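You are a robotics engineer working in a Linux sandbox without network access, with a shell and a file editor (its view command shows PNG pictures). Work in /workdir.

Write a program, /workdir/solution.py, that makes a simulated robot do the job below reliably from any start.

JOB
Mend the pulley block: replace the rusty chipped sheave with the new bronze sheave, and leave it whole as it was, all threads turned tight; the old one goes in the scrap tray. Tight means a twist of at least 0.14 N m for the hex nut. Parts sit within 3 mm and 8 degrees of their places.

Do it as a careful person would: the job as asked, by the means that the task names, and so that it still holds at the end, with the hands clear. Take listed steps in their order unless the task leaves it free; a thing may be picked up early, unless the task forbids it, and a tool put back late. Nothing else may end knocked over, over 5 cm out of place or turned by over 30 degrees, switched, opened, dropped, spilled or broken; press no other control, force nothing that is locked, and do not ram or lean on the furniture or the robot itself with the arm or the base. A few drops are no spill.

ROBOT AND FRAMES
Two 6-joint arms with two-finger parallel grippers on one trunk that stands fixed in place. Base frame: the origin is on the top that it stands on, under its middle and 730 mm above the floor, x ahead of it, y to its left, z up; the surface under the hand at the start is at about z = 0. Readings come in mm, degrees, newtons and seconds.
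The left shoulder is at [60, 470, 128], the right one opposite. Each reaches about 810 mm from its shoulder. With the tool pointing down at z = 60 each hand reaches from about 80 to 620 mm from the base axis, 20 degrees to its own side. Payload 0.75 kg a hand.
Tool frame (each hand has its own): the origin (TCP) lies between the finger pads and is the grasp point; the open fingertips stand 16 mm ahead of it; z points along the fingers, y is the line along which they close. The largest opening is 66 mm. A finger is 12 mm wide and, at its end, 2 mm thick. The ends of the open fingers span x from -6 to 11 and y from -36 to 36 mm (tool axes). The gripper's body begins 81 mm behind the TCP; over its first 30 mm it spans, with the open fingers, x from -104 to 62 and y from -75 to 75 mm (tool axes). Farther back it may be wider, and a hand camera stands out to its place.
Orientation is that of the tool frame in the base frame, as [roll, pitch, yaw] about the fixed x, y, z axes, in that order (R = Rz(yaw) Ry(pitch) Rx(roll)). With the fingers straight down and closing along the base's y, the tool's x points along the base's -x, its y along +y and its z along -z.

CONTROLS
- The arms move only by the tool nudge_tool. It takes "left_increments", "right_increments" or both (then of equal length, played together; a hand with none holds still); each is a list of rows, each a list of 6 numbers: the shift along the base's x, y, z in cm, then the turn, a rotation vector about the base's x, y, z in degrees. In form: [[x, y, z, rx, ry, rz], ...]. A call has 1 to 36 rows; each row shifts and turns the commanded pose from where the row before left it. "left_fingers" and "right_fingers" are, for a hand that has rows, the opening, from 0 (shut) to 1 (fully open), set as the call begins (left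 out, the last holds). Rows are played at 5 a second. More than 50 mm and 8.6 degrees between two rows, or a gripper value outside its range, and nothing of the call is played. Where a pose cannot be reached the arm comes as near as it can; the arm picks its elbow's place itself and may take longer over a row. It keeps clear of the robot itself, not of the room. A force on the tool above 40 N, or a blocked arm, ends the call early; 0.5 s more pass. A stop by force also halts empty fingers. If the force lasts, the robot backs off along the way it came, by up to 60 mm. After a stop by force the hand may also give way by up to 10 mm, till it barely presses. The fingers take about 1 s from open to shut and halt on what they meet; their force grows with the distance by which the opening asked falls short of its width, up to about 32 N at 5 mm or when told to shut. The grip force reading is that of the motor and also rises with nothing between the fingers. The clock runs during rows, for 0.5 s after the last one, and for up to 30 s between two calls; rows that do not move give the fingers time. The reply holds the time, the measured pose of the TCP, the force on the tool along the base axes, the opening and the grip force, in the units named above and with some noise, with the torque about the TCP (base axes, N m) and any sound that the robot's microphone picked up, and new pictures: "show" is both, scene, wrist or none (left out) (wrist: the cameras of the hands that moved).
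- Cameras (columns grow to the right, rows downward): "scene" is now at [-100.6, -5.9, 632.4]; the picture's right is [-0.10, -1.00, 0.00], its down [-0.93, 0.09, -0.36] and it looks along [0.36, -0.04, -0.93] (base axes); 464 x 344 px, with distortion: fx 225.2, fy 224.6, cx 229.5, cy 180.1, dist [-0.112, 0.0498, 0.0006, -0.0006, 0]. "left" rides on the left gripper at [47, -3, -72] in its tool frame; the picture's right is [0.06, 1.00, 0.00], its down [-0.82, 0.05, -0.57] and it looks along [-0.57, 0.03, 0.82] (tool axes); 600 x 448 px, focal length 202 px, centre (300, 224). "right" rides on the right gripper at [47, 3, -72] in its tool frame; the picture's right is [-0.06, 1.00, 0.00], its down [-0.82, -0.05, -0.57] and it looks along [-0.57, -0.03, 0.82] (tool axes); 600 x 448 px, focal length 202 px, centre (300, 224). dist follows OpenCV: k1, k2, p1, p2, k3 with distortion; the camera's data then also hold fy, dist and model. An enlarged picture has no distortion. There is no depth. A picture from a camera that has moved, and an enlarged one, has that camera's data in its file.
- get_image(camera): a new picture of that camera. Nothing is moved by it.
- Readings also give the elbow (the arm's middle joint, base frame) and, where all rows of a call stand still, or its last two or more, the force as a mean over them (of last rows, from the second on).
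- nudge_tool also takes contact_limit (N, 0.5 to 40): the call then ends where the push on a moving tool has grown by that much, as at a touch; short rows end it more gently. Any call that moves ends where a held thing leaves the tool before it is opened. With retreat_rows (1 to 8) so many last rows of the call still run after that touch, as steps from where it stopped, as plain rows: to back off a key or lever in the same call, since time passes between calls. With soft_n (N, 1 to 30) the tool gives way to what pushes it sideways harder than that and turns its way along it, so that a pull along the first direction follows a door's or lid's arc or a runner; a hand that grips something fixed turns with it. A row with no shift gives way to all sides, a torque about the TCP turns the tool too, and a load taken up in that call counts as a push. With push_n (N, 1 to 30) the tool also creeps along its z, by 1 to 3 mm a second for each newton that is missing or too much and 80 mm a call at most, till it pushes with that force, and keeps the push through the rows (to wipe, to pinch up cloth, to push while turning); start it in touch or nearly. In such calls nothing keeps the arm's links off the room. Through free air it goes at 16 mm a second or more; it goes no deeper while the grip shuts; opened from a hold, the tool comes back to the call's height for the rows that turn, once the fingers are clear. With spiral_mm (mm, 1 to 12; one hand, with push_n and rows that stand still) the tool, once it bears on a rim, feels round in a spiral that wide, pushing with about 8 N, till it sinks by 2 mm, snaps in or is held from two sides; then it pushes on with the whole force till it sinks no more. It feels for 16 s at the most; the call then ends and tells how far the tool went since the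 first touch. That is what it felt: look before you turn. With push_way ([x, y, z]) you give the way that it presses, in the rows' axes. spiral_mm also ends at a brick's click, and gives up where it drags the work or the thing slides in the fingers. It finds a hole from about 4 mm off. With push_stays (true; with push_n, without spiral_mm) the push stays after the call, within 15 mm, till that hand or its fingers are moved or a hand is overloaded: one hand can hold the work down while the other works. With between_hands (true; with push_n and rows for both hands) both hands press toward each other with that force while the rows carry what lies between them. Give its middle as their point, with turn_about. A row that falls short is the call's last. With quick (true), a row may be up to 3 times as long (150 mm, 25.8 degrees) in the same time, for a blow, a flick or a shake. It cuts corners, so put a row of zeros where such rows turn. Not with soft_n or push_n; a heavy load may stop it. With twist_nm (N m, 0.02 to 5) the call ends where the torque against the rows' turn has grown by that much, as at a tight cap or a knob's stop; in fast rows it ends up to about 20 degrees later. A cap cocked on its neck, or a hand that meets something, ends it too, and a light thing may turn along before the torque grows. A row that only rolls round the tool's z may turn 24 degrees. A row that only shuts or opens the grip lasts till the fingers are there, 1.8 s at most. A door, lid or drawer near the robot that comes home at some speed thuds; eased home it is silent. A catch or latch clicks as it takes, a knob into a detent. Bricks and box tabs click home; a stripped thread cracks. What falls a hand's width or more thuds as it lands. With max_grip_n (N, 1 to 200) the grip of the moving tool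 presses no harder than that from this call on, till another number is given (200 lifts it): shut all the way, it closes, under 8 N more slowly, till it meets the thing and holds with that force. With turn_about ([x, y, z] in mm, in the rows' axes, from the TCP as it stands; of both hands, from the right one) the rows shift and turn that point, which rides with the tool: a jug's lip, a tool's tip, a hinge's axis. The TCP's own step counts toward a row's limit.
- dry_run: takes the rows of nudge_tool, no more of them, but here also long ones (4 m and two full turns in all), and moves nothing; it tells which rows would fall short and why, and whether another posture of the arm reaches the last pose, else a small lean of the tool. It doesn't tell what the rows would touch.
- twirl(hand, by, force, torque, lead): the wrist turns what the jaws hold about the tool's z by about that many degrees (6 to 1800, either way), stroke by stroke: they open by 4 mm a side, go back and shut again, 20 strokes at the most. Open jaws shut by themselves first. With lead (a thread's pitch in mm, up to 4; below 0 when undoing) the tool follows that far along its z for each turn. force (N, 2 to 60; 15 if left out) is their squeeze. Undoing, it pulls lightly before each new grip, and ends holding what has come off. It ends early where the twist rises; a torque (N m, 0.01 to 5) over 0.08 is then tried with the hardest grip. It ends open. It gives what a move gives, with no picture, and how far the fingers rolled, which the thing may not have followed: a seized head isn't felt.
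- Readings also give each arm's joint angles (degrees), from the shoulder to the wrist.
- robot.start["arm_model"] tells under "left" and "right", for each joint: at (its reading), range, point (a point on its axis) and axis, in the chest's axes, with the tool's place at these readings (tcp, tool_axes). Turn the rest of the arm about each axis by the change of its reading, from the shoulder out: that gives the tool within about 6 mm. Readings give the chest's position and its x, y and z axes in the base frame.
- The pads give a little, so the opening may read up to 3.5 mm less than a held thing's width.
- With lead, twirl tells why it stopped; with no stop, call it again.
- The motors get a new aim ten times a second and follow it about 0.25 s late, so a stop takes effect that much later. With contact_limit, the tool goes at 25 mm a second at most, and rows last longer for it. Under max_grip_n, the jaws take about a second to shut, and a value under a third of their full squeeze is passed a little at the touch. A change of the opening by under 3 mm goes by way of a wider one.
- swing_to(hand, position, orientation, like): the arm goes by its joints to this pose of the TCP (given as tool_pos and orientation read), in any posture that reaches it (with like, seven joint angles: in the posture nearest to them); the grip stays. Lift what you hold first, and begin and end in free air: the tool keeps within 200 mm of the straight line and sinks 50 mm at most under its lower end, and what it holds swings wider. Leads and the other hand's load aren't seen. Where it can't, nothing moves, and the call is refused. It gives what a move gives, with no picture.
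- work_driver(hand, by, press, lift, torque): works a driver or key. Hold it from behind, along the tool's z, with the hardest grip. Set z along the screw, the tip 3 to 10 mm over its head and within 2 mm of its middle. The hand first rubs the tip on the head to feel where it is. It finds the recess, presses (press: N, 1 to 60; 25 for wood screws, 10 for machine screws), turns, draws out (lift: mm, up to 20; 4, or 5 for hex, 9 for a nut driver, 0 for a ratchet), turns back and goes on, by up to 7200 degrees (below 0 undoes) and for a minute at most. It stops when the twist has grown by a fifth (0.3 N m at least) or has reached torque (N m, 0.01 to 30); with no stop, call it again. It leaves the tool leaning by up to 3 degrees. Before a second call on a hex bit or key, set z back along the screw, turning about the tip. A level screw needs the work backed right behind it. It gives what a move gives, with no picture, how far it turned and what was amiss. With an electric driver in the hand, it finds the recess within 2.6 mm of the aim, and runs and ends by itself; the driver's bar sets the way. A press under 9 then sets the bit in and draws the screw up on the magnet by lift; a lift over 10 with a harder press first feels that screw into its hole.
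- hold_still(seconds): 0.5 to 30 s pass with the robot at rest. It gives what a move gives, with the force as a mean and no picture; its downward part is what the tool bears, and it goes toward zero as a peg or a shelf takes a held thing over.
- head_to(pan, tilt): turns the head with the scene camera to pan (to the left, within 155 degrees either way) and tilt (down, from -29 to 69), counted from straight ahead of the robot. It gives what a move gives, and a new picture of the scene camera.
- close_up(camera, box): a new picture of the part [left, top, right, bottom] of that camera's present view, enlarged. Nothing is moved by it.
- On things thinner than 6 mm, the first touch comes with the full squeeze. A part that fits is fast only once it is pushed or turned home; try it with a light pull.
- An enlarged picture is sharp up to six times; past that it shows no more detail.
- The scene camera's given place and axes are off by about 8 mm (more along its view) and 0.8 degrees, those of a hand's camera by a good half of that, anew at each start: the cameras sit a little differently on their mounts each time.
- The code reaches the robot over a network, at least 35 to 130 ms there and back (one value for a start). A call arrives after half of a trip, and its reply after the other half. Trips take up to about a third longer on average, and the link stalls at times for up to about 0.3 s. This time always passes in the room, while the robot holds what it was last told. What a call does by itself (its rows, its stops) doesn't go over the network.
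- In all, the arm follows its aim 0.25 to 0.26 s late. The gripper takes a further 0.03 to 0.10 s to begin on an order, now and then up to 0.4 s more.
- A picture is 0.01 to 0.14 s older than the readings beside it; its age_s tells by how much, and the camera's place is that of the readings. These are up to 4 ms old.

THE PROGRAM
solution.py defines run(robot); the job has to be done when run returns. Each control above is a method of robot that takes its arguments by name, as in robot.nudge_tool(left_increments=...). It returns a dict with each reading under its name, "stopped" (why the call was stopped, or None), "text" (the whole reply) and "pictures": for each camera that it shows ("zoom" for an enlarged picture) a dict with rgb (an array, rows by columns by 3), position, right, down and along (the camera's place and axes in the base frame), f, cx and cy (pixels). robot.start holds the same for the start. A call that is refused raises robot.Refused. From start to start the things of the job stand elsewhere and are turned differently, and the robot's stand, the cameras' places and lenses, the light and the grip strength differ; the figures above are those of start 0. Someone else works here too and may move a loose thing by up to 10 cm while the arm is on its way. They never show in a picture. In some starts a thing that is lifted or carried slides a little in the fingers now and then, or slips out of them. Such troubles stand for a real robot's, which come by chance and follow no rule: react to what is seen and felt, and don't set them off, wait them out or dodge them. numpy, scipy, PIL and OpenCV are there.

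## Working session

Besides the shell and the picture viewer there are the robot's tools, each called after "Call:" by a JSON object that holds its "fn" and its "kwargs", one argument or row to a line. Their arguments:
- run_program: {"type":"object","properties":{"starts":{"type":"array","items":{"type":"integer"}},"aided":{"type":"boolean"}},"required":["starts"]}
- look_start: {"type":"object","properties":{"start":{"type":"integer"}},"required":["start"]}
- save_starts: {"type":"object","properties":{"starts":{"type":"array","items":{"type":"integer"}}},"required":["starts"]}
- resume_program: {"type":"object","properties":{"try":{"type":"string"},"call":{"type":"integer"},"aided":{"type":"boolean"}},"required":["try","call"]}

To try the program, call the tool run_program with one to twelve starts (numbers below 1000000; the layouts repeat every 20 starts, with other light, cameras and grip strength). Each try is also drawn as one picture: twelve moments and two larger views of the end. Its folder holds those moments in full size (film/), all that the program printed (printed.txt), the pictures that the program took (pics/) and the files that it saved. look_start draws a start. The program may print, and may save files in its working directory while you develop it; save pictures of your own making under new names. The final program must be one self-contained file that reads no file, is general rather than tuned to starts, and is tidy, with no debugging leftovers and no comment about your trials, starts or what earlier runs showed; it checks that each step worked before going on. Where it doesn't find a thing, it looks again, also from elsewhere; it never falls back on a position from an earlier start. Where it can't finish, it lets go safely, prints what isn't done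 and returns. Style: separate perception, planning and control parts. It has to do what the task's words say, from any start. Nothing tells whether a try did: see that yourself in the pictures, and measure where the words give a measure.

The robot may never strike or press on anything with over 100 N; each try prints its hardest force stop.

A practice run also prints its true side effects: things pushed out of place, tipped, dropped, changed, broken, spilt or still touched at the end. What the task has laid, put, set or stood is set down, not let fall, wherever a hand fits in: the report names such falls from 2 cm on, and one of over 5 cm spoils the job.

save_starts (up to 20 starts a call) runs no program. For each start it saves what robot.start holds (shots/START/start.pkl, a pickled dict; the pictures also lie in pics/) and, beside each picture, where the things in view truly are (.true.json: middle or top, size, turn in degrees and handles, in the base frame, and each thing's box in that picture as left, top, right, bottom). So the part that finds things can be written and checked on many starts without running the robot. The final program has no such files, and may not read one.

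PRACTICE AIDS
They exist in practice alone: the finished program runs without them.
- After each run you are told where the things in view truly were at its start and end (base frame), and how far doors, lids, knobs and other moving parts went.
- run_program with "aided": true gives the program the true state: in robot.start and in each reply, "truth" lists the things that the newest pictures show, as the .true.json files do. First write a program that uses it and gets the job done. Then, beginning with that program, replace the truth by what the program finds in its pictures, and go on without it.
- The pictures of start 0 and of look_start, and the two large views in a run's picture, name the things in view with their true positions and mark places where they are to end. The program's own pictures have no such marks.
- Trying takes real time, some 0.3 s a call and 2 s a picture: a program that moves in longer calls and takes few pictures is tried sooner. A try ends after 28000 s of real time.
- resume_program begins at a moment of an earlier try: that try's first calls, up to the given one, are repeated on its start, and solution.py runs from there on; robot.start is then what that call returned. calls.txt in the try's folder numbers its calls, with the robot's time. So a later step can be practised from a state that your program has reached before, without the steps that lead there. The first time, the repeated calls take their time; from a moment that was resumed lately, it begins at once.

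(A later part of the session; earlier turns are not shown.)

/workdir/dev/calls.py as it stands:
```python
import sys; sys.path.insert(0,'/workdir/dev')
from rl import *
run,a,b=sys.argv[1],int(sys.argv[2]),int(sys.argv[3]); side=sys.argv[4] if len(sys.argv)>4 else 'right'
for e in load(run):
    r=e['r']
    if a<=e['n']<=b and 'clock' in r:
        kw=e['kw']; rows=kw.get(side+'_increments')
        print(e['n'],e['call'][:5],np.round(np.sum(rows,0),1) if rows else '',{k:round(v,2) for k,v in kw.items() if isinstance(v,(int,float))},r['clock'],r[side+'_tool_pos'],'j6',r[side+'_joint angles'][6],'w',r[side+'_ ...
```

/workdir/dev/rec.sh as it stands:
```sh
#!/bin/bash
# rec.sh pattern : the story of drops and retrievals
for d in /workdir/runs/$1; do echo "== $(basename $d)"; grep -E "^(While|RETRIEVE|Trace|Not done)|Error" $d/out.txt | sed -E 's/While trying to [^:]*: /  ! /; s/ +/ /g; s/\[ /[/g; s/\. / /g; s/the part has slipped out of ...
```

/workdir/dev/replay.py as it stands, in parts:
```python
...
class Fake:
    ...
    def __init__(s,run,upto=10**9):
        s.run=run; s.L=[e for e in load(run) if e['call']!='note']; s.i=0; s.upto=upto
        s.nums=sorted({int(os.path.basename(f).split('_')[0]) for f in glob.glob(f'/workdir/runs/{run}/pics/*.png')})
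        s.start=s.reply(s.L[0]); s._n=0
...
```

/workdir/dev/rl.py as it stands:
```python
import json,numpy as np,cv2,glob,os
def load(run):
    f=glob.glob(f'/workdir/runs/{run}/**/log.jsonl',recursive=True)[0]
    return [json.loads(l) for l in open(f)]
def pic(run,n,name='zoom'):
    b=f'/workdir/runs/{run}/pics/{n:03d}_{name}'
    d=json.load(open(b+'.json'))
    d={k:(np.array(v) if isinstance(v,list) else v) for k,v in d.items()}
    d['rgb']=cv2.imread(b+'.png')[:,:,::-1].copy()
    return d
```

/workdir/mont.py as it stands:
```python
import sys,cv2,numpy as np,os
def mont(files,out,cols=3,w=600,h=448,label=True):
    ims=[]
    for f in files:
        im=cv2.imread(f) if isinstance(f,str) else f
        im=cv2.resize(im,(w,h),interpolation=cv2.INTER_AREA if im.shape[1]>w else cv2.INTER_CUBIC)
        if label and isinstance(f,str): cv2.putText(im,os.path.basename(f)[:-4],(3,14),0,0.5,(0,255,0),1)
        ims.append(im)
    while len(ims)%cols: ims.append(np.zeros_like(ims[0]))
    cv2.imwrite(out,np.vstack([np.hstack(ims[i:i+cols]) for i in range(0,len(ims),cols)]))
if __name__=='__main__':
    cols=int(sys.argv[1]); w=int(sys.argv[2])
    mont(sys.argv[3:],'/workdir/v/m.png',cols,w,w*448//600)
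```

Call:
{"fn": "run_program", "kwargs": {
  "starts": [17,19,4,0,6,9,12,14],
  "aided": true
}}

```text
start 17: the program ran to its end; ended at 647 s after 417 calls; force stops 0; side effects: none; picture: runs/027_start17/film.png
truly, at the start (base frame, mm): hook block middle [147.0, -119.0, 26.0], turned -98.0 degrees; new bronze sheave middle [218.0, 246.0, 10.0], turned 88.0 degrees; upper cheek middle [152.0, -73.0, 35.0], turned -98.0 degrees; rusty chipped sheave middle [152.0, -73.0, 17.0], turned -98.0 degrees; scrap top [304.0, -258.0, 4.0], turned -94.0 degrees; spanner middle [415.0, 25.0, 4.0], turned -16.0 degrees; scrap tray middle [304.0, -258.0, 13.0], turned -94.0 degrees; pulley block leaflet middle [686.0, -100.0, 133.0], turned -90.0 degrees
truly, at the end (base frame, mm): hook block middle [147.0, -119.0, 26.0], turned -98.0 degrees; new bronze sheave middle [151.0, -73.0, 17.0], turned 48.0 degrees; upper cheek middle [152.0, -73.0, 35.0], turned -98.0 degrees; hex nut middle [219.0, -171.0, 3.0], turned 119.0 degrees; scrap top [304.0, -258.0, 4.0], turned -94.0 degrees; scrap tray middle [304.0, -258.0, 13.0], turned -94.0 degrees; spanner middle [415.0, 25.0, 4.0], turned -16.0 degrees
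ve: the part has slipped out of the left hand.
While trying to put on the bronze sheave: the part has slipped out of the left hand.
The pulley block is mended.

start 19: the program ran to its end; ended at 695 s after 436 calls; force stops 0; side effects: none; picture: runs/027_start19/film.png
truly, at the start (base frame, mm): hook block middle [308.0, -54.0, 26.0], turned -52.0 degrees; new bronze sheave middle [95.0, 61.0, 10.0], turned -60.0 degrees; upper cheek middle [277.0, -18.0, 35.0], turned -52.0 degrees; hex nut middle [249.0, 17.0, 44.0], turned -52.0 degrees; hex nut middle [306.0, -55.0, 44.0], turned -52.0 degrees; scrap top [280.0, -298.0, 4.0], turned -106.0 degrees; scrap tray middle [280.0, -298.0, 13.0], turned -106.0 degrees; spanner middle [301.0, 91.0, 4.0], turned -1.0 degrees; pulley block leaflet middle [579.0, -14.0, 133.0], turned -79.0 degrees
truly, at the end (base frame, mm): hook block middle [308.0, -55.0, 26.0], turned -52.0 degrees; new bronze sheave middle [277.0, -20.0, 17.0], turned -25.0 degrees; upper cheek middle [277.0, -20.0, 35.0], turned -52.0 degrees; hex nut middle [166.0, -8.0, 3.0], turned 158.0 degrees; hex nut middle [230.0, -93.0, 3.0], turned 176.0 degrees; rusty chipped sheave middle [277.0, -299.0, 14.0], turned -62.0 degrees; scrap top [280.0, -298.0, 4.0], turned -106.0 degrees; spanner middle [301.0, 91.0, 4.0], turned -1.0 degrees; scrap tray middle [280.0, -298.0, 13.0], turned -106.0 degrees; pulley block leaflet middle [579.0, -14.0, 133.0], turned -79.0 degrees
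heek: the part has slipped out of the left hand.
While trying to put on the upper cheek: the part has slipped out of the left hand.
The pulley block is mended.

start 4: the program ran to its end; ended at 790 s after 496 calls; force stops 0; side effects: none; picture: runs/027_start4/film.png
truly, at the start (base frame, mm): hook block middle [223.0, -68.0, 26.0], turned -54.0 degrees; new bronze sheave middle [196.0, 257.0, 10.0], turned -131.0 degrees; upper cheek middle [195.0, -31.0, 35.0], turned -54.0 degrees; hex nut middle [222.0, -68.0, 44.0], turned -54.0 degrees; scrap top [194.0, -282.0, 4.0], turned -74.0 degrees; pulley block leaflet middle [489.0, 10.0, 133.0], turned -92.0 degrees; spanner middle [262.0, 127.0, 4.0], turned 7.0 degrees; scrap tray middle [194.0, -282.0, 13.0], turned -74.0 degrees
truly, at the end (base frame, mm): hook block middle [225.0, -69.0, 26.0], turned -53.0 degrees; new bronze sheave middle [196.0, -33.0, 17.0], turned -36.0 degrees; upper cheek middle [195.0, -33.0, 35.0], turned -53.0 degrees; rusty chipped sheave middle [197.0, -288.0, 14.0], turned -30.0 degrees; scrap top [194.0, -282.0, 4.0], turned -74.0 degrees; spanner middle [262.0, 127.0, 4.0], turned 7.0 degrees; scrap tray middle [194.0, -282.0, 13.0], turned -74.0 degrees; pulley block leaflet middle [489.0, 10.0, 133.0], turned -92.0 degrees
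heek: the part has slipped out of the left hand.
While trying to put on the upper cheek: the part has slipped out of the left hand.
The pulley block is mended.

start 0: the program ran to its end; ended at 730 s after 431 calls; force stops 0; side effects: none; picture: runs/027_start0/film.png
truly, at the start (base frame, mm): hook block middle [125.0, 39.0, 26.0], turned -77.0 degrees; new bronze sheave middle [305.0, -16.0, 10.0], turned -66.0 degrees; upper cheek middle [112.0, 84.0, 35.0], turned -77.0 degrees; scrap top [190.0, -181.0, 4.0], turned -59.0 degrees; pulley block leaflet middle [552.0, 92.0, 133.0], turned -89.0 degrees; scrap tray middle [190.0, -181.0, 13.0], turned -59.0 degrees; spanner middle [336.0, 217.0, 4.0], turned -6.0 degrees
truly, at the end (base frame, mm): hook block middle [125.0, 39.0, 26.0], turned -76.0 degrees; new bronze sheave middle [112.0, 83.0, 17.0], turned -87.0 degrees; upper cheek middle [112.0, 84.0, 35.0], turned -76.0 degrees; hex nut middle [213.0, 36.0, 3.0], turned -79.0 degrees; rusty chipped sheave middle [190.0, -182.0, 14.0], turned -104.0 degrees; scrap top [190.0, -181.0, 4.0], turned -59.0 degrees; spanner middle [336.0, 217.0, 4.0], turned -6.0 degrees; scrap tray middle [190.0, -181.0, 13.0], turned -59.0 degrees; pulley block leaflet middle [552.0, 92.0, 133.0], turned -89.0 degrees
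heek: the part has slipped out of the left hand.
While trying to put on the upper cheek: the part has slipped out of the left hand.
The pulley block is mended.

start 6: the program ran to its end; ended at 485 s after 327 calls; force stops 0; side effects: none; picture: runs/027_start6/film.png
truly, at the start (base frame, mm): hook block middle [253.0, 7.0, 26.0], turned -148.0 degrees; new bronze sheave middle [186.0, 282.0, 10.0], turned -28.0 degrees; upper cheek middle [292.0, 33.0, 35.0], turned -148.0 degrees; hex nut middle [331.0, 58.0, 44.0], turned -148.0 degrees; hex nut middle [253.0, 9.0, 44.0], turned -148.0 degrees; rusty chipped sheave middle [292.0, 33.0, 17.0], turned -148.0 degrees; scrap top [289.0, -268.0, 4.0], turned -105.0 degrees; spanner middle [257.0, 145.0, 4.0], turned 10.0 degrees; scrap tray middle [289.0, -268.0, 13.0], turned -105.0 degrees; pulley block leaflet middle [608.0, -13.0, 133.0], turned -99.0 degrees
truly, at the end (base frame, mm): hook block middle [253.0, 7.0, 26.0], turned -146.0 degrees; new bronze sheave middle [290.0, 34.0, 17.0], turned -36.0 degrees; upper cheek middle [290.0, 34.0, 35.0], turned -145.0 degrees; hex nut middle [389.0, 125.0, 3.0], turned 70.0 degrees; hex nut middle [198.0, 74.0, 3.0], turned 45.0 degrees; rusty chipped sheave middle [288.0, -248.0, 14.0], turned -149.0 degrees; scrap top [289.0, -268.0, 4.0], turned -105.0 degrees; spanner middle [257.0, 145.0, 4.0], turned 10.0 degrees; scrap tray middle [289.0, -268.0, 13.0], turned -105.0 degrees; pulley block leaflet middle [608.0, -13.0, 133.0], turned -99.0 degrees
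ve: the part has slipped out of the left hand.
While trying to put on the bronze sheave: the part has slipped out of the left hand.
The pulley block is mended.

start 9: the program ran to its end; ended at 932 s after 579 calls; force stops 0; side effects: none; picture: runs/027_start9/film.png
truly, at the start (base frame, mm): hook block middle [302.0, -101.0, 26.0], turned -72.0 degrees; new bronze sheave middle [110.0, 154.0, 10.0], turned -43.0 degrees; upper cheek middle [286.0, -57.0, 35.0], turned -72.0 degrees; hex nut middle [272.0, -13.0, 44.0], turned -72.0 degrees; hex nut middle [300.0, -101.0, 44.0], turned -72.0 degrees; scrap top [242.0, -312.0, 4.0], turned -82.0 degrees; spanner middle [258.0, 67.0, 4.0], turned -6.0 degrees; scrap tray middle [242.0, -312.0, 13.0], turned -82.0 degrees; pulley block leaflet middle [582.0, -132.0, 133.0], turned -75.0 degrees
truly, at the end (base frame, mm): hook block middle [302.0, -100.0, 26.0], turned -75.0 degrees; upper cheek middle [288.0, -55.0, 35.0], turned -75.0 degrees; hex nut middle [192.0, -26.0, 3.0], turned 128.0 degrees; hex nut middle [220.0, -116.0, 3.0], turned 121.0 degrees; rusty chipped sheave middle [241.0, -311.0, 14.0], turned -129.0 degrees; scrap top [242.0, -312.0, 4.0], turned -82.0 degrees; spanner middle [258.0, 67.0, 4.0], turned -6.0 degrees; scrap tray middle [242.0, -312.0, 13.0], turned -82.0 degrees; pulley block leaflet middle [582.0, -132.0, 133.0], turned -75.0 degrees; hank of rope middle [670.0, 330.0, 44.0], turned -78.0 degrees
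ek: the part has slipped out of the right hand.
While trying to put on the upper cheek: the part has slipped out of the right hand.
The pulley block is mended.

start 12: the program ran to its end; ended at 629 s after 396 calls; force stops 0; side effects: none; picture: runs/027_start12/film.png
truly, at the start (base frame, mm): hook block middle [183.0, -25.0, 26.0], turned -59.0 degrees; new bronze sheave middle [283.0, 248.0, 10.0], turned 114.0 degrees; upper cheek middle [157.0, 14.0, 35.0], turned -59.0 degrees; scrap top [228.0, -217.0, 4.0], turned -88.0 degrees; scrap tray middle [228.0, -217.0, 13.0], turned -88.0 degrees; pulley block leaflet middle [535.0, -149.0, 133.0], turned -110.0 degrees; spanner middle [235.0, 160.0, 4.0], turned -1.0 degrees
truly, at the end (base frame, mm): hook block middle [184.0, -25.0, 26.0], turned -59.0 degrees; new bronze sheave middle [159.0, 13.0, 17.0], turned 131.0 degrees; upper cheek middle [158.0, 13.0, 35.0], turned -59.0 degrees; rusty chipped sheave middle [227.0, -218.0, 14.0], turned -50.0 degrees; scrap top [228.0, -217.0, 4.0], turned -88.0 degrees; spanner middle [235.0, 160.0, 4.0], turned -1.0 degrees; scrap tray middle [228.0, -217.0, 13.0], turned -88.0 degrees; pulley block leaflet middle [535.0, -149.0, 133.0], turned -110.0 degrees
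ay: the part has slipped out of the left hand.
While trying to put on the bronze sheave: the part has slipped out of the left hand.
The pulley block is mended.

start 14: the program ran to its end; ended at 615 s after 385 calls; force stops 0; side effects: none; picture: runs/027_start14/film.png
truly, at the start (base frame, mm): hook block middle [178.0, -184.0, 26.0], turned -141.0 degrees; new bronze sheave middle [272.0, 158.0, 10.0], turned -124.0 degrees; upper cheek middle [213.0, -154.0, 35.0], turned -141.0 degrees; hex nut middle [249.0, -125.0, 44.0], turned -141.0 degrees; hex nut middle [177.0, -182.0, 44.0], turned -141.0 degrees; rusty chipped sheave middle [213.0, -154.0, 17.0], turned -141.0 degrees; scrap top [390.0, -168.0, 4.0], turned 155.0 degrees; scrap tray middle [390.0, -168.0, 13.0], turned 155.0 degrees; hank of rope middle [720.0, 330.0, 44.0], turned -78.0 degrees
truly, at the end (base frame, mm): hook block middle [178.0, -184.0, 26.0], turned -141.0 degrees; upper cheek middle [214.0, -154.0, 35.0], turned -141.0 degrees; hex nut middle [290.0, -56.0, 3.0], turned 51.0 degrees; hex nut middle [113.0, -129.0, 3.0], turned 71.0 degrees; rusty chipped sheave middle [391.0, -167.0, 14.0], turned -160.0 degrees; scrap tray middle [390.0, -168.0, 13.0], turned 155.0 degrees; spanner middle [389.0, 34.0, 4.0], turned 31.0 degrees; pulley block leaflet middle [628.0, -127.0, 133.0], turned -95.0 degrees
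e: the part has slipped out of the left hand.
While trying to put on the bronze sheave: the part has slipped out of the right hand.
The pulley block is mended.
```

```bash
cd /workdir; dev/rec.sh '027*' | sed -E 's/ spare.*cal (True|False)//' | cut -c1-110
```

```text
== 027_start0
 (slip)
[210] left upper cheek at [165 94 14.] tilt 28 pitch 0 tool 28 clash 0 OK (slip)
[233] left upper cheek at [173 96 3.] tilt 6 pitch 0 tool 6 clash 0 OK (slip)
[343] left upper cheek at [216 144 0.] tilt 0 pitch 0 tool 0 clash 0 OK (slip)
[384] left upper cheek at [265 96 1.] tilt 0 pitch 0 tool 0 clash 0 OK
== 027_start12
 (slip)
[203] left rusty sheave at [157 29 8.] tilt 16 pitch 0 tool 16 clash 0 OK (slip)
[228] left rusty sheave at [354 91 1.] tilt 2 pitch 0 tool 2 clash 0 OK (slip)
[320] right bronze sheave at [94 20 1.] tilt 1 pitch 0 tool 1 clash 0 OK
== 027_start14
 (slip)
[169] right upper cheek at [194 -96 5.] tilt 9 pitch 0 tool 9 clash 0 OK (slip)
[192] right upper cheek at [189 -51 1.] tilt 1 pitch 0 tool 1 clash 0 OK (slip)
[289] right bronze sheave at [234 -0 1.] tilt 2 pitch 0 tool 2 clash 0 OK (slip)
[312] right bronze sheave at [235 0 1.] tilt 2 pitch 0 tool 2 clash 0 OK
== 027_start17
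 (slip)
[189] right rusty sheave at [166 -66 1.] tilt 3 pitch 0 tool 3 clash 0 OK (slip)
[212] right rusty sheave at [92 -41 2.] tilt 5 pitch 11 tool 8 clash 0 OK (slip)
[296] left bronze sheave at [231 243 0.] tilt 1 pitch 0 tool 1 clash 0 OK (slip)
[318] left bronze sheave at [162 167 1.] tilt 2 pitch 0 tool 2 clash 0 OK (slip)
[341] left bronze sheave at [185 108 0.] tilt 1 pitch 0 tool 1 clash 0 OK
== 027_start19
 (slip)
[172] left upper cheek at [289 -25 25.] tilt 2 pitch 0 tool 2 clash 8 OK (slip)
[194] left upper cheek at [322 21 4.] tilt 6 pitch 0 tool 6 clash 0 OK (slip)
[269] right bronze sheave at [101 49 0.] tilt 1 pitch 0 tool 1 clash 0 OK (slip)
[292] left bronze sheave at [140 -2 1.] tilt 1 pitch 0 tool 1 clash 0 OK (slip)
[360] left upper cheek at [330 68 3.] tilt 4 pitch 0 tool 4 clash 0 OK (slip)
[386] left upper cheek at [332 67 3.] tilt 4 pitch 0 tool 4 clash 0 OK
== 027_start4
 (slip)
[191] left upper cheek at [197 -32 56.] tilt 2 pitch 0 tool 2 clash 0 OK (slip)
[215] left upper cheek at [238 9 5.] tilt 8 pitch 0 tool 8 clash 0 OK (slip) (slip)
[291] right bronze sheave at [212 20 5.] tilt 10 pitch 0 tool 10 clash 0 OK (slip)
[315] right bronze sheave at [205 31 4.] tilt 9 pitch 0 tool 9 clash 0 OK (slip)
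[387] left upper cheek at [273 48 3.] tilt 2 pitch 0 tool 2 clash 0 OK (slip)
[413] left upper cheek at [266 223 1.] tilt 1 pitch 0 tool 1 clash 0 OK (slip)
[440] left upper cheek at [332 355 1.] tilt 1 pitch 0 tool 1 clash 0 OK
== 027_start6
 (slip) (slip)
[233] left bronze sheave at [280 97 1.] tilt 1 pitch 0 tool 1 clash 0 OK (slip)
[255] left bronze sheave at [173 111 6.] tilt 13 pitch 0 tool 13 clash 0 OK
== 027_start9
 (slip)
[180] right upper cheek at [288 -46 35.] tilt 2 pitch 11 tool 13 clash 5 OK (slip)
[203] right upper cheek at [247 -62 15.] tilt 30 pitch 0 tool 30 clash 0 OK (slip)
[295] left bronze sheave at [146 52 1.] tilt 1 pitch 0 tool 1 clash 0 OK (slip)
[318] left bronze sheave at [133 133 1.] tilt 2 pitch 0 tool 2 clash 0 OK (slip)
[425] right upper cheek at [169 -75 2.] tilt 2 pitch 0 tool 2 clash 0 OK (slip)
[448] right upper cheek at [155 -96 1.] tilt 1 pitch 0 tool 1 clash 0 (slip)
[465] right upper cheek at [155 -95 2.] tilt 2 pitch 0 tool 2 clash 0 OK (slip)
[504] right upper cheek at [413 -309 0.] tilt 0 pitch 0 tool 0 clash 0 OK (slip)
[526] right upper cheek at [402 -393 0.] tilt 0 pitch 0 tool 0 clash 0 OK
```

```bash
cd /workdir; cat src/*.py > solution.py; python3 -m py_compile solution.py; wc -l solution.py; grep -nE "open\(|imwrite|truth|print\(" solution.py; python3 -m pyflakes solution.py 2>&1 | head; python3 -m pycodestyle --max-line-length=120 solution.py 2>&1 | head; md5sum solution.py; cp solution.py /tmp/final_a.py; rm -rf /tmp/src23; cp -r src /tmp/src23; sed -n 1,20p solution.py
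```

```text
2056 solution.py
2030:                print(f"While trying to {name}: {trouble}.")
2042:                print(f"While letting go: {trouble}.")
2043:        print("Not done: " + "; ".join(name for name, _, _ in steps) + ".")
2052:            print("The pulley block is mended.")
python3.13: No module named pyflakes
python3.13: No module named pycodestyle
f23f7733eb47cabdf188c1e684e8c3d7  solution.py
"""Mends a pulley block: takes it apart, scraps its rusty sheave, fits the bronze one and screws it together again.

Perception fits outlines of the parts to the pictures. Planning chooses hands, headings, routes and free
spots. Control moves the soft arms by sight and touch. The job ties them together and repeats a step that fails.
"""
import cv2
import numpy as np
from scipy.optimize import least_squares
from scipy.spatial.transform import Rotation


class Trouble(Exception):
    """A step of the job did not work."""


# ======================================================================================
# Geometry and kinematics (mm; angles in radians unless a name or docstring says degrees)
# ======================================================================================

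DEG = np.pi / 180
```

Call:
{"fn": "run_program", "kwargs": {
  "starts": [65,66,67,68,69,70,71,72,73,74,75,76]
}}

```text
start 65: the program ran to its end; ended at 928 s after 589 calls; force stops 0; side effects: none; picture: runs/028_start65/film.png
truly, at the start (base frame, mm): hook block middle [173.0, 77.0, 26.0], turned -87.0 degrees; new bronze sheave middle [320.0, 94.0, 10.0], turned 106.0 degrees; upper cheek middle [169.0, 123.0, 35.0], turned -87.0 degrees; rusty chipped sheave middle [169.0, 123.0, 17.0], turned -87.0 degrees; scrap top [339.0, -123.0, 4.0], turned -124.0 degrees; scrap tray middle [339.0, -123.0, 13.0], turned -124.0 degrees; spanner middle [315.0, 274.0, 4.0], turned -4.0 degrees; pulley block leaflet middle [671.0, 131.0, 133.0], turned -98.0 degrees; hank of rope middle [720.0, 530.0, 44.0], turned -78.0 degrees
truly, at the end (base frame, mm): hook block middle [171.0, 82.0, 26.0], turned -90.0 degrees; new bronze sheave middle [169.0, 129.0, 17.0], turned 73.0 degrees; upper cheek middle [169.0, 129.0, 34.0], turned -90.0 degrees; rusty chipped sheave middle [338.0, -120.0, 14.0], turned -54.0 degrees; scrap top [339.0, -123.0, 4.0], turned -124.0 degrees; spanner middle [315.0, 274.0, 4.0], turned -4.0 degrees; scrap tray middle [339.0, -123.0, 13.0], turned -124.0 degrees
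While trying to put the rusty sheave in the scrap tray: the rusty sheave has slid in the fingers.
While trying to put on the upper cheek: the part has slipped out of the left hand.
The pulley block is mended.

start 66: the program ran to its end; ended at 700 s after 477 calls; force stops 0; side effects: none; picture: runs/028_start66/film.png
truly, at the start (base frame, mm): hook block middle [253.0, 7.0, 26.0], turned -148.0 degrees; new bronze sheave middle [187.0, 282.0, 10.0], turned -28.0 degrees; upper cheek middle [292.0, 33.0, 35.0], turned -148.0 degrees; hex nut middle [331.0, 58.0, 44.0], turned -148.0 degrees; hex nut middle [253.0, 9.0, 44.0], turned -148.0 degrees; rusty chipped sheave middle [292.0, 33.0, 17.0], turned -148.0 degrees; scrap top [289.0, -268.0, 4.0], turned -105.0 degrees; spanner middle [257.0, 145.0, 4.0], turned 9.0 degrees; scrap tray middle [289.0, -268.0, 13.0], turned -105.0 degrees; pulley block leaflet middle [608.0, -13.0, 133.0], turned -99.0 degrees
truly, at the end (base frame, mm): hook block middle [252.0, 11.0, 26.0], turned -149.0 degrees; new bronze sheave middle [291.0, 37.0, 17.0], turned 65.0 degrees; upper cheek middle [290.0, 36.0, 34.0], turned -148.0 degrees; hex nut middle [330.0, 61.0, 44.0], turned 130.0 degrees; hex nut middle [251.0, 13.0, 44.0], turned 13.0 degrees; rusty chipped sheave middle [294.0, -268.0, 14.0], turned -150.0 degrees; scrap top [289.0, -268.0, 4.0], turned -105.0 degrees; scrap tray middle [289.0, -268.0, 13.0], turned -105.0 degrees; spanner middle [257.0, 145.0, 4.0], turned 9.0 degrees
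The pulley block is mended.

start 67: the program ran to its end; ended at 845 s after 574 calls; force stops 0; side effects: none; picture: runs/028_start67/film.png
truly, at the start (base frame, mm): hook block middle [383.0, 5.0, 26.0], turned -57.0 degrees; new bronze sheave middle [244.0, 367.0, 10.0], turned 128.0 degrees; upper cheek middle [356.0, 43.0, 35.0], turned -57.0 degrees; hex nut middle [331.0, 82.0, 44.0], turned -57.0 degrees; hex nut middle [381.0, 4.0, 44.0], turned -57.0 degrees; rusty chipped sheave middle [356.0, 43.0, 17.0], turned -57.0 degrees; scrap top [239.0, -224.0, 4.0], turned -98.0 degrees; spanner middle [303.0, 234.0, 4.0], turned 38.0 degrees; scrap tray middle [239.0, -224.0, 13.0], turned -98.0 degrees; pulley block leaflet middle [650.0, 102.0, 133.0], turned -86.0 degrees
truly, at the end (base frame, mm): hook block middle [382.0, 4.0, 26.0], turned -58.0 degrees; new bronze sheave middle [355.0, 43.0, 17.0], turned 73.0 degrees; upper cheek middle [355.0, 43.0, 34.0], turned -58.0 degrees; hex nut middle [331.0, 82.0, 44.0], turned -139.0 degrees; hex nut middle [380.0, 4.0, 44.0], turned -136.0 degrees; rusty chipped sheave middle [240.0, -224.0, 14.0], turned -109.0 degrees; scrap top [239.0, -224.0, 4.0], turned -98.0 degrees; spanner middle [303.0, 234.0, 4.0], turned 38.0 degrees; scrap tray middle [239.0, -224.0, 13.0], turned -98.0 degrees
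While trying to put the rusty sheave in the scrap tray: the part has slipped out of the left hand.
While trying to put the rusty sheave in the scrap tray: the part has slipped out of the left hand.
While trying to put on the bronze sheave: the bronze sheave is not where it was.
The pulley block is mended.

start 68: the program ran to its end; ended at 866 s after 580 calls; force stops 0; side effects: none; picture: runs/028_start68/film.png
truly, at the start (base frame, mm): hook block middle [406.0, -119.0, 26.0], turned -99.0 degrees; new bronze sheave middle [301.0, 128.0, 10.0], turned -165.0 degrees; upper cheek middle [411.0, -72.0, 35.0], turned -99.0 degrees; hex nut middle [404.0, -118.0, 44.0], turned -99.0 degrees; rusty chipped sheave middle [411.0, -72.0, 17.0], turned -99.0 degrees; scrap top [184.0, -128.0, 4.0], turned -84.0 degrees; spanner middle [221.0, 39.0, 4.0], turned -5.0 degrees; scrap tray middle [184.0, -128.0, 13.0], turned -84.0 degrees; pulley block leaflet middle [631.0, -243.0, 133.0], turned -76.0 degrees
truly, at the end (base frame, mm): hook block middle [404.0, -118.0, 26.0], turned -103.0 degrees; new bronze sheave middle [412.0, -72.0, 17.0], turned -176.0 degrees; upper cheek middle [412.0, -73.0, 34.0], turned -103.0 degrees; hex nut middle [402.0, -117.0, 44.0], turned 179.0 degrees; rusty chipped sheave middle [182.0, -128.0, 14.0], turned -38.0 degrees; scrap top [184.0, -128.0, 4.0], turned -84.0 degrees; scrap tray middle [184.0, -128.0, 13.0], turned -84.0 degrees; pulley block leaflet middle [631.0, -243.0, 133.0], turned -76.0 degrees; spanner middle [221.0, 39.0, 4.0], turned -5.0 degrees
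While trying to screw the first nut tight: the fingers did not shut on the first nut.
The pulley block is mended.

start 69: the program ran to its end; ended at 889 s after 602 calls; force stops 0; side effects: none; picture: runs/028_start69/film.png
truly, at the start (base frame, mm): hook block middle [302.0, -101.0, 26.0], turned -72.0 degrees; new bronze sheave middle [110.0, 154.0, 10.0], turned -43.0 degrees; upper cheek middle [286.0, -57.0, 35.0], turned -72.0 degrees; hex nut middle [272.0, -13.0, 44.0], turned -72.0 degrees; hex nut middle [300.0, -101.0, 44.0], turned -72.0 degrees; rusty chipped sheave middle [286.0, -57.0, 17.0], turned -72.0 degrees; scrap top [242.0, -312.0, 4.0], turned -82.0 degrees; spanner middle [258.0, 67.0, 4.0], turned -6.0 degrees; scrap tray middle [242.0, -312.0, 13.0], turned -82.0 degrees; pulley block leaflet middle [582.0, -132.0, 133.0], turned -75.0 degrees
truly, at the end (base frame, mm): hook block middle [287.0, -111.0, 26.0], turned -82.0 degrees; new bronze sheave middle [279.0, -65.0, 17.0], turned -3.0 degrees; upper cheek middle [279.0, -64.0, 34.0], turned -82.0 degrees; hex nut middle [272.0, -19.0, 44.0], turned 168.0 degrees; hex nut middle [285.0, -111.0, 44.0], turned 139.0 degrees; rusty chipped sheave middle [242.0, -310.0, 14.0], turned -127.0 degrees; scrap top [242.0, -312.0, 4.0], turned -82.0 degrees; scrap tray middle [242.0, -312.0, 13.0], turned -82.0 degrees; spanner middle [258.0, 67.0, 4.0], turned -6.0 degrees; pulley block leaflet middle [582.0, -132.0, 133.0], turned -75.0 degrees; hank of rope middle [670.0, 330.0, 44.0], turned -78.0 degrees
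While trying to put on the bronze sheave: the bronze sheave is not where it was.
While trying to screw the first nut tight: the fingers did not shut on the first nut.
The pulley block is mended.

start 70: the program ran to its end; ended at 744 s after 481 calls; force stops 0; side effects: none; picture: runs/028_start70/film.png
truly, at the start (base frame, mm): hook block middle [207.0, 92.0, 26.0], turned -92.0 degrees; new bronze sheave middle [316.0, 58.0, 10.0], turned -137.0 degrees; upper cheek middle [207.0, 138.0, 35.0], turned -92.0 degrees; hex nut middle [208.0, 184.0, 44.0], turned -92.0 degrees; hex nut middle [205.0, 92.0, 44.0], turned -92.0 degrees; scrap top [156.0, -143.0, 4.0], turned -78.0 degrees; spanner middle [356.0, 254.0, 4.0], turned -23.0 degrees; scrap tray middle [156.0, -143.0, 13.0], turned -78.0 degrees; pulley block leaflet middle [616.0, 107.0, 133.0], turned -94.0 degrees; hank of rope middle [670.0, 530.0, 44.0], turned -78.0 degrees
truly, at the end (base frame, mm): hook block middle [205.0, 92.0, 26.0], turned -93.0 degrees; new bronze sheave middle [205.0, 139.0, 17.0], turned -172.0 degrees; upper cheek middle [205.0, 138.0, 34.0], turned -93.0 degrees; rusty chipped sheave middle [157.0, -144.0, 14.0], turned -65.0 degrees; scrap top [156.0, -143.0, 4.0], turned -78.0 degrees; spanner middle [356.0, 254.0, 4.0], turned -23.0 degrees; scrap tray middle [156.0, -143.0, 13.0], turned -78.0 degrees; hank of rope middle [670.0, 530.0, 44.0], turned -78.0 degrees; pulley block leaflet middle [616.0, 107.0, 133.0], turned -94.0 degrees
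The pulley block is mended.

start 71: the program ran to its end; ended at 804 s after 526 calls; force stops 0; side effects: none; picture: runs/028_start71/film.png
truly, at the start (base frame, mm): hook block middle [311.0, -17.0, 26.0], turned -40.0 degrees; new bronze sheave middle [110.0, 207.0, 10.0], turned 139.0 degrees; upper cheek middle [274.0, 11.0, 35.0], turned -40.0 degrees; hex nut middle [239.0, 41.0, 44.0], turned -40.0 degrees; hex nut middle [309.0, -18.0, 44.0], turned -40.0 degrees; rusty chipped sheave middle [274.0, 11.0, 17.0], turned -40.0 degrees; scrap top [240.0, -238.0, 4.0], turned -117.0 degrees; spanner middle [330.0, 195.0, 4.0], turned 29.0 degrees; scrap tray middle [240.0, -238.0, 13.0], turned -117.0 degrees; pulley block leaflet middle [645.0, -65.0, 133.0], turned -98.0 degrees
truly, at the end (base frame, mm): hook block middle [308.0, -24.0, 26.0], turned -50.0 degrees; upper cheek middle [276.0, 10.0, 35.0], turned -50.0 degrees; hex nut middle [247.0, 45.0, 44.0], turned -129.0 degrees; hex nut middle [307.0, -25.0, 44.0], turned 102.0 degrees; rusty chipped sheave middle [238.0, -238.0, 14.0], turned -73.0 degrees; scrap top [240.0, -238.0, 4.0], turned -117.0 degrees; scrap tray middle [240.0, -238.0, 13.0], turned -117.0 degrees; spanner middle [330.0, 195.0, 4.0], turned 29.0 degrees; hank of rope middle [670.0, 430.0, 44.0], turned -78.0 degrees
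While trying to take off the upper cheek: the part has slipped out of the left hand.
The pulley block is mended.

start 72: the program ran to its end; ended at 735 s after 493 calls; force stops 0; side effects: none; picture: runs/028_start72/film.png
truly, at the start (base frame, mm): hook block middle [183.0, -25.0, 26.0], turned -59.0 degrees; new bronze sheave middle [283.0, 248.0, 10.0], turned 114.0 degrees; upper cheek middle [157.0, 14.0, 35.0], turned -59.0 degrees; scrap top [228.0, -217.0, 4.0], turned -88.0 degrees; pulley block leaflet middle [535.0, -148.0, 133.0], turned -110.0 degrees; spanner middle [235.0, 160.0, 4.0], turned -1.0 degrees; scrap tray middle [228.0, -217.0, 13.0], turned -88.0 degrees; hank of rope middle [670.0, 430.0, 44.0], turned -78.0 degrees
truly, at the end (base frame, mm): hook block middle [181.0, -26.0, 26.0], turned -64.0 degrees; new bronze sheave middle [158.0, 15.0, 17.0], turned 82.0 degrees; upper cheek middle [159.0, 15.0, 35.0], turned -64.0 degrees; rusty chipped sheave middle [226.0, -217.0, 14.0], turned -46.0 degrees; scrap top [228.0, -217.0, 4.0], turned -88.0 degrees; scrap tray middle [228.0, -217.0, 13.0], turned -88.0 degrees; spanner middle [235.0, 160.0, 4.0], turned -1.0 degrees; pulley block leaflet middle [535.0, -148.0, 133.0], turned -110.0 degrees; hank of rope middle [670.0, 430.0, 44.0], turned -78.0 degrees
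The pulley block is mended.

start 73: the program ran to its end; ended at 779 s after 522 calls; force stops 0; side effects: none; picture: runs/028_start73/film.png
truly, at the start (base frame, mm): hook block middle [308.0, -81.0, 26.0], turned -42.0 degrees; new bronze sheave middle [55.0, 229.0, 10.0], turned 142.0 degrees; upper cheek middle [272.0, -52.0, 35.0], turned -42.0 degrees; hex nut middle [238.0, -21.0, 44.0], turned -42.0 degrees; hex nut middle [306.0, -82.0, 44.0], turned -42.0 degrees; rusty chipped sheave middle [272.0, -52.0, 17.0], turned -42.0 degrees; scrap top [318.0, -283.0, 4.0], turned -92.0 degrees; scrap tray middle [318.0, -283.0, 13.0], turned -92.0 degrees; spanner middle [359.0, 101.0, 4.0], turned -9.0 degrees; pulley block leaflet middle [617.0, -109.0, 133.0], turned -99.0 degrees
truly, at the end (base frame, mm): hook block middle [307.0, -85.0, 26.0], turned -45.0 degrees; new bronze sheave middle [274.0, -53.0, 17.0], turned -146.0 degrees; upper cheek middle [273.0, -53.0, 35.0], turned -46.0 degrees; hex nut middle [241.0, -20.0, 44.0], turned -130.0 degrees; hex nut middle [305.0, -86.0, 44.0], turned 122.0 degrees; rusty chipped sheave middle [316.0, -282.0, 14.0], turned -47.0 degrees; scrap top [318.0, -283.0, 4.0], turned -92.0 degrees; scrap tray middle [318.0, -283.0, 13.0], turned -92.0 degrees; spanner middle [359.0, 101.0, 4.0], turned -9.0 degrees; hank of rope middle [670.0, 380.0, 44.0], turned -78.0 degrees; pulley block leaflet middle [617.0, -109.0, 133.0], turned -99.0 degrees
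The pulley block is mended.

start 74: the program ran to its end; ended at 732 s after 496 calls; force stops 0; side effects: none; picture: runs/028_start74/film.png
truly, at the start (base frame, mm): hook block middle [178.0, -184.0, 26.0], turned -141.0 degrees; new bronze sheave middle [272.0, 158.0, 10.0], turned -124.0 degrees; upper cheek middle [213.0, -154.0, 35.0], turned -141.0 degrees; hex nut middle [249.0, -125.0, 44.0], turned -141.0 degrees; rusty chipped sheave middle [213.0, -154.0, 17.0], turned -141.0 degrees; scrap top [390.0, -168.0, 4.0], turned 155.0 degrees; scrap tray middle [390.0, -168.0, 13.0], turned 155.0 degrees; hank of rope middle [720.0, 330.0, 44.0], turned -78.0 degrees
truly, at the end (base frame, mm): hook block middle [178.0, -186.0, 26.0], turned -139.0 degrees; new bronze sheave middle [212.0, -153.0, 17.0], turned -176.0 degrees; upper cheek middle [212.0, -154.0, 34.0], turned -139.0 degrees; hex nut middle [246.0, -123.0, 44.0], turned 82.0 degrees; hex nut middle [177.0, -184.0, 44.0], turned 111.0 degrees; rusty chipped sheave middle [407.0, -178.0, 14.0], turned -161.0 degrees; scrap top [391.0, -171.0, 4.0], turned 155.0 degrees; scrap tray middle [391.0, -171.0, 13.0], turned 155.0 degrees; pulley block leaflet middle [628.0, -127.0, 133.0], turned -95.0 degrees; spanner middle [389.0, 34.0, 4.0], turned 31.0 degrees
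The pulley block is mended.

start 75: the program ran to its end; ended at 782 s after 499 calls; force stops 0; side effects: none; picture: runs/028_start75/film.png
truly, at the start (base frame, mm): hook block middle [173.0, -12.0, 26.0], turned -59.0 degrees; new bronze sheave middle [100.0, 297.0, 10.0], turned 7.0 degrees; upper cheek middle [147.0, 27.0, 35.0], turned -59.0 degrees; scrap top [241.0, -260.0, 4.0], turned -110.0 degrees; pulley block leaflet middle [478.0, -4.0, 133.0], turned -89.0 degrees; spanner middle [197.0, 143.0, 4.0], turned 5.0 degrees; scrap tray middle [241.0, -260.0, 13.0], turned -110.0 degrees; hank of rope middle [620.0, 430.0, 44.0], turned -78.0 degrees
truly, at the end (base frame, mm): hook block middle [172.0, -8.0, 26.0], turned -67.0 degrees; upper cheek middle [151.0, 34.0, 34.0], turned -67.0 degrees; rusty chipped sheave middle [240.0, -260.0, 14.0], turned -65.0 degrees; scrap top [241.0, -260.0, 4.0], turned -110.0 degrees; scrap tray middle [241.0, -260.0, 13.0], turned -110.0 degrees; spanner middle [197.0, 143.0, 4.0], turned 5.0 degrees; hank of rope middle [620.0, 430.0, 44.0], turned -78.0 degrees; pulley block leaflet middle [478.0, -4.0, 133.0], turned -89.0 degrees
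The pulley block is mended.

start 76: the program ran to its end; ended at 684 s after 467 calls; force stops 0; side effects: none; picture: runs/028_start76/film.png
truly, at the start (base frame, mm): hook block middle [252.0, 43.0, 26.0], turned -124.0 degrees; new bronze sheave middle [287.0, 393.0, 10.0], turned -153.0 degrees; upper cheek middle [276.0, 82.0, 35.0], turned -124.0 degrees; hex nut middle [302.0, 121.0, 44.0], turned -124.0 degrees; hex nut middle [251.0, 44.0, 44.0], turned -124.0 degrees; rusty chipped sheave middle [276.0, 82.0, 17.0], turned -124.0 degrees; scrap top [274.0, -199.0, 4.0], turned -60.0 degrees; pulley block leaflet middle [570.0, -79.0, 133.0], turned -86.0 degrees; scrap tray middle [274.0, -199.0, 13.0], turned -60.0 degrees; spanner middle [278.0, 224.0, 4.0], turned -15.0 degrees; hank of rope middle [620.0, 480.0, 44.0], turned -78.0 degrees
truly, at the end (base frame, mm): hook block middle [251.0, 43.0, 26.0], turned -123.0 degrees; upper cheek middle [275.0, 82.0, 34.0], turned -123.0 degrees; rusty chipped sheave middle [273.0, -199.0, 14.0], turned -139.0 degrees; scrap top [274.0, -199.0, 4.0], turned -60.0 degrees; spanner middle [278.0, 224.0, 4.0], turned -15.0 degrees; scrap tray middle [274.0, -199.0, 13.0], turned -60.0 degrees; hank of rope middle [620.0, 480.0, 44.0], turned -78.0 degrees; pulley block leaflet middle [570.0, -79.0, 133.0], turned -86.0 degrees
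The pulley block is mended.
```

```bash
cd /workdir; ls runs/028_start68 | head; ls runs/028_start68/pics | tail -12; tail -8 runs/028_start68/calls.txt | cut -c1-200; cat > dev/ends.sh <<'E'
#!/bin/bash
# ends.sh pattern : the last scene close-up of the block in each run
cd /workdir; python3 - "$1" <<'P'
import sys,glob,cv2
from mont import mont
ims=[]
for d in sorted(glob.glob('runs/'+sys.argv[1])):
    fs=sorted(glob.glob(d+'/pics/*.png'),key=lambda f:int(f.split('/')[-1].split('_')[0]))
    i=max(k for k,f in enumerate(fs) if f.endswith('_scene.png'))
    im=cv2.resize(cv2.imread(fs[-3]),(448,448)); im=cv2.convertScaleAbs(im,alpha=1.4)[50:398,30:418].copy()
    cv2.putText(im,d.split('_')[-1],(5,25),0,0.8,(0,255,0),2); ims.append(im)
mont(ims,'v/m.png',4,330,296)
P
E
chmod +x dev/ends.sh; dev/ends.sh '028*'
```

```text
calls.txt
film
film.png
pics
printed.txt
solution.py
617_zoom.json
617_zoom.png
618_zoom.json
618_zoom.png
624_scene.json
624_scene.png
625_zoom.json
625_zoom.png
626_zoom.json
626_zoom.png
627_zoom.json
627_zoom.png
573 859.3 s nudge_tool
574 860.2 s nudge_tool
575 861.8 s nudge_tool
576 864.8 s nudge_tool
577 865.8 s head_to
578 866.0 s close_up
579 866.3 s close_up
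580 866.4 s close_up
```

View /workdir/v/m.png

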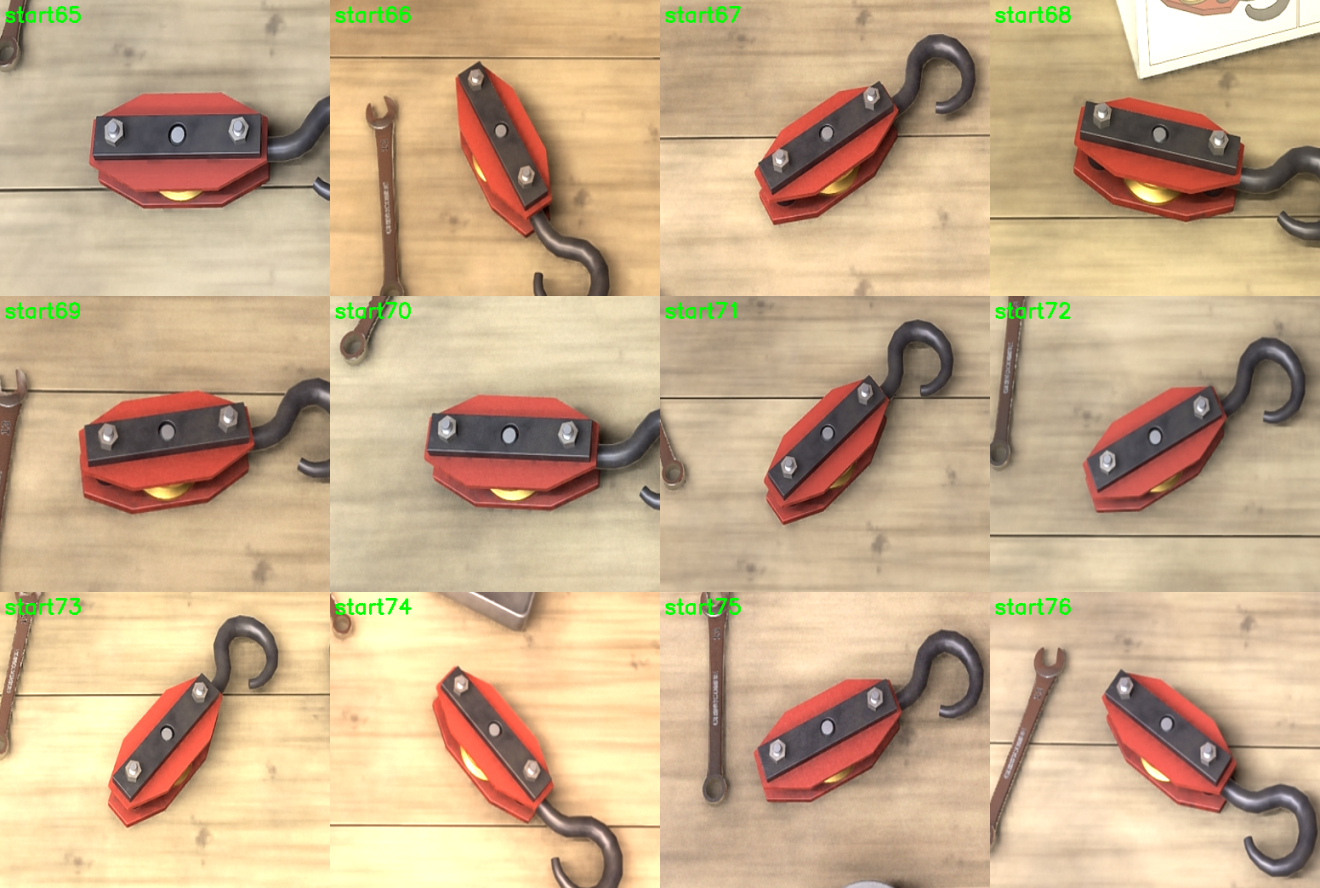

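```bash
cd /workdir; for s in 68 69; do grep head_to runs/028_start$s/calls.txt | tr '\n' ';'; echo; ls runs/028_start$s/pics/*_scene.png | xargs -n1 basename | tr '\n' ' '; echo; done; grep -B30 -A3 "did not shut" runs/0{19,20,21}*/out.txt | sed -E 's/^runs.([^/]*).out.txt./\1/; s/ +/ /g' | cut -c1-150 | tail -22
```

```text
5 8.5 s head_to;105 168.7 s head_to;173 278.2 s head_to;195 310.8 s head_to;220 345.7 s head_to;224 347.6 s head_to;255 385.4 s head_to;281 421.8 s head_to;319 470.2 s head_to;404 594.6 s head_to;476 702.5 s head_to;577 865.8 s head_to;
000_scene.png 006_scene.png 129_scene.png 205_scene.png 228_scene.png 254_scene.png 258_scene.png 290_scene.png 317_scene.png 356_scene.png 445_scene.png 520_scene.png 624_scene.png 
5 8.5 s head_to;87 138.6 s head_to;152 246.1 s head_to;173 277.7 s head_to;197 311.3 s head_to;201 313.2 s head_to;232 351.7 s head_to;244 366.7 s head_to;265 394.3 s head_to;295 435.7 s head_to;321 470.3 s head_to;376 548.7 s head_to;503 747.4 s head_to;599 888.5 s head_to;
000_scene.png 006_scene.png 107_scene.png 181_scene.png 204_scene.png 230_scene.png 234_scene.png 267_scene.png 279_scene.png 301_scene.png 332_scene.png 359_scene.png 416_scene.png 548_scene.png 647_scene.png 
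020_start38 [335] look pulley block at [350.1 16.8] -85.7 moved [-0.5 -0.2] -0.7 tool z 58.7 tilt 1.6
020_start38 [336] fit nut_outline n=69 share=0.99
020_start38lift 1.202155745368405 0.678317439167401
020_start38 [336] nut turn -19.6
020_start38recentre [-0.48 -0.43 0.87] [ 1.56 -0.13 0.21]
020_start38stroke True -0.39 59.4 165.8 0.073 12.0
020_start38 [342] fit closed_block_outline n=184 share=0.92
020_start38 [342] look pulley block at [349.9 17.1] -85.6 moved [-0.1 0.3] 0.1 tool z 61.0 tilt 1.3
020_start38 [343] fit nut_outline n=70 share=1.00
020_start38lift -0.39215677372787305 0.10148994335300188
020_start38 [343] nut turn -27.9
020_start38recentre [-0.69 -1.62 -1.4 ] [1.29 0.02 0.6 ]
020_start38goal 55.67 43.95 53.82 1.42 81.72 -133.99 55.67 43.95 54.01 1.42 82.07 -133.99 0.0 0.0 1.0 0.0 1.0 0.0 -0.03 -0.18 0.53 0.01 -0.35 0.08 0.1
020_start38 [345] r trim err [-1. -0.4 -0.5] [-1.9 0.4 0. ] dq [ 0.03 0.01 0.3 -0.01 0.6 0.01] sag [-0. -0.2 0.5 0. -0.5 0.1]
020_start38goal 55.7 43.96 54.11 1.41 82.32 -133.97 55.7 43.96 54.11 1.31 81.94 -133.97 0.0 0.0 0.0 1.0 1.0 0.0 -0.04 -0.19 0.47 0.02 -0.48 0.07 0.12 
020_start38 [346] r trim err [ 0.5 0.6 -1.3] [-1.5 0. 0. ] dq [-0.03 -0.03 0.18 -0.1 -0.69 -0.01] sag [-0. -0.2 0.4 0. -0.3 0.1]
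020_start38goal 55.67 43.93 54.3 1.31 81.63 -133.98 55.67 43.93 54.05 1.31 82.03 -133.98 0.0 0.0 1.0 0.0 1.0 0.0 -0.03 -0.17 0.37 0.02 -0.31 0.08 0.12
020_start38 [347] r trim err [-0.3 0.2 0.4] [-1.7 0.3 0. ] dq [ 0.01 -0.02 -0.28 0.07 0.58 0. ] sag [-0. -0.2 0.4 -0. -0.4 0.1]
020_start38While trying to screw the first nut tight: the fingers did not shut on the first nut.
020_start38 [352] r move to [354.3 -26.3 80. ] err [-0.4 -0.4 2.6] [ 0.3 -0.1 -0.1] F [ -7.9 -11.6 -3.8] w 44.1 
020_start38 [353] r move to [ 300. -390. 220.] err [-1.2 2. 0. ] [ 0.2 -0.2 0. ] F [1.5 2.4 1.6] w 44.1 
020_start38STEP screw the first nut tight 575.6
```

```bash
cd /workdir; a=$(ls runs/028_start68/pics/*_zoom.png | awk -F/ '{split($NF,p,"_"); if (p[1]+0<445) print}' | tail -4); b=$(ls runs/028_start69/pics/*_zoom.png | awk -F/ '{split($NF,p,"_"); if (p[1]+0<416) print}' | tail -4); python3 mont.py 4 330 $a $b; python3 dev/calls.py 020_start38 340 352 right | cut -c1-170
```

```text
340 nudge [0. 0. 0. 0. 0. 0.] {'right_fingers': 0.33} 556.0 [365.5, -14.1, 60.9] j6 166.2 w 22.2 0.1 F [-0.9, -1.9, -0.8] M [0.06, -0.01, 0.05]
341 nudge [  0.    0.    0.   -0.5 -13.  299.7] {} 559.3 [365.8, -13.2, 62.7] j6 -133.2 w 22.2 0.0 F [-0.6, 0.0, 0.3] M [0.03, 0.02, 0.01]
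344 nudge [0. 0. 0. 0. 0. 0.] {'right_fingers': 0.48} 560.9 [366.2, -12.9, 62.3] j6 -134.0 w 32.1 0.0 F [4.7, 7.9, 1.2] M [-0.15, 0.07, -0.01]
345 nudge [-0.1 -0.1  0.1 -0.1  0.2 -0.1] {} 562.8 [364.1, -15.5, 60.7] j6 -134.0 w 32.1 0.0 F [-6.4, -8.4, -3.3] M [0.15, -0.12, 0.0]
346 nudge [ 0.1  0.  -0.   0.1 -0.2  0. ] {} 564.6 [365.6, -14.5, 60.0] j6 -134.0 w 32.1 0.1 F [-1.1, -1.0, -1.1] M [0.13, -0.16, -0.02]
347 nudge [-0.  -0.   0.1 -0.1  0.  -0. ] {} 566.5 [364.9, -14.9, 61.6] j6 -134.0 w 32.1 0.0 F [-6.8, -9.1, -2.9] M [0.15, -0.12, 0.0]
348 nudge [0. 0. 0. 0. 0. 0.] {'right_fingers': 0.0} 567.8 [365.4, -14.1, 65.3] j6 -134.0 w 7.2 23.6 F [-6.8, -8.0, 1.3] M [0.19, -0.12, 0.02]
349 nudge [0. 0. 0. 0. 0. 0.] {'right_fingers': 0.48} 568.8 [365.6, -13.8, 65.2] j6 -134.0 w 32.1 0.1 F [1.4, 2.0, 0.9] M [-0.14, 0.08, 0.05]
350 nudge [ 0.   0.1  0.4  0.2 -0.1  0.1] {} 569.6 [365.8, -14.1, 66.6] j6 -134.0 w 32.1 0.0 F [-7.7, -10.9, -3.0] M [0.14, -0.09, -0.03]
351 nudge [0. 0. 0. 0. 0. 0.] {'right_fingers': 0.67} 570.7 [366.2, -12.7, 67.0] j6 -134.1 w 44.1 0.1 F [5.0, 8.0, 1.7] M [-0.18, 0.02, -0.01]
352 nudge [ 0.   0.1  1.7  0.4 -0.1  0.1] {} 572.3 [365.7, -13.2, 84.3] j6 -134.0 w 44.1 0.0 F [-7.9, -11.6, -3.8] M [0.13, -0.09, 0.0]
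```

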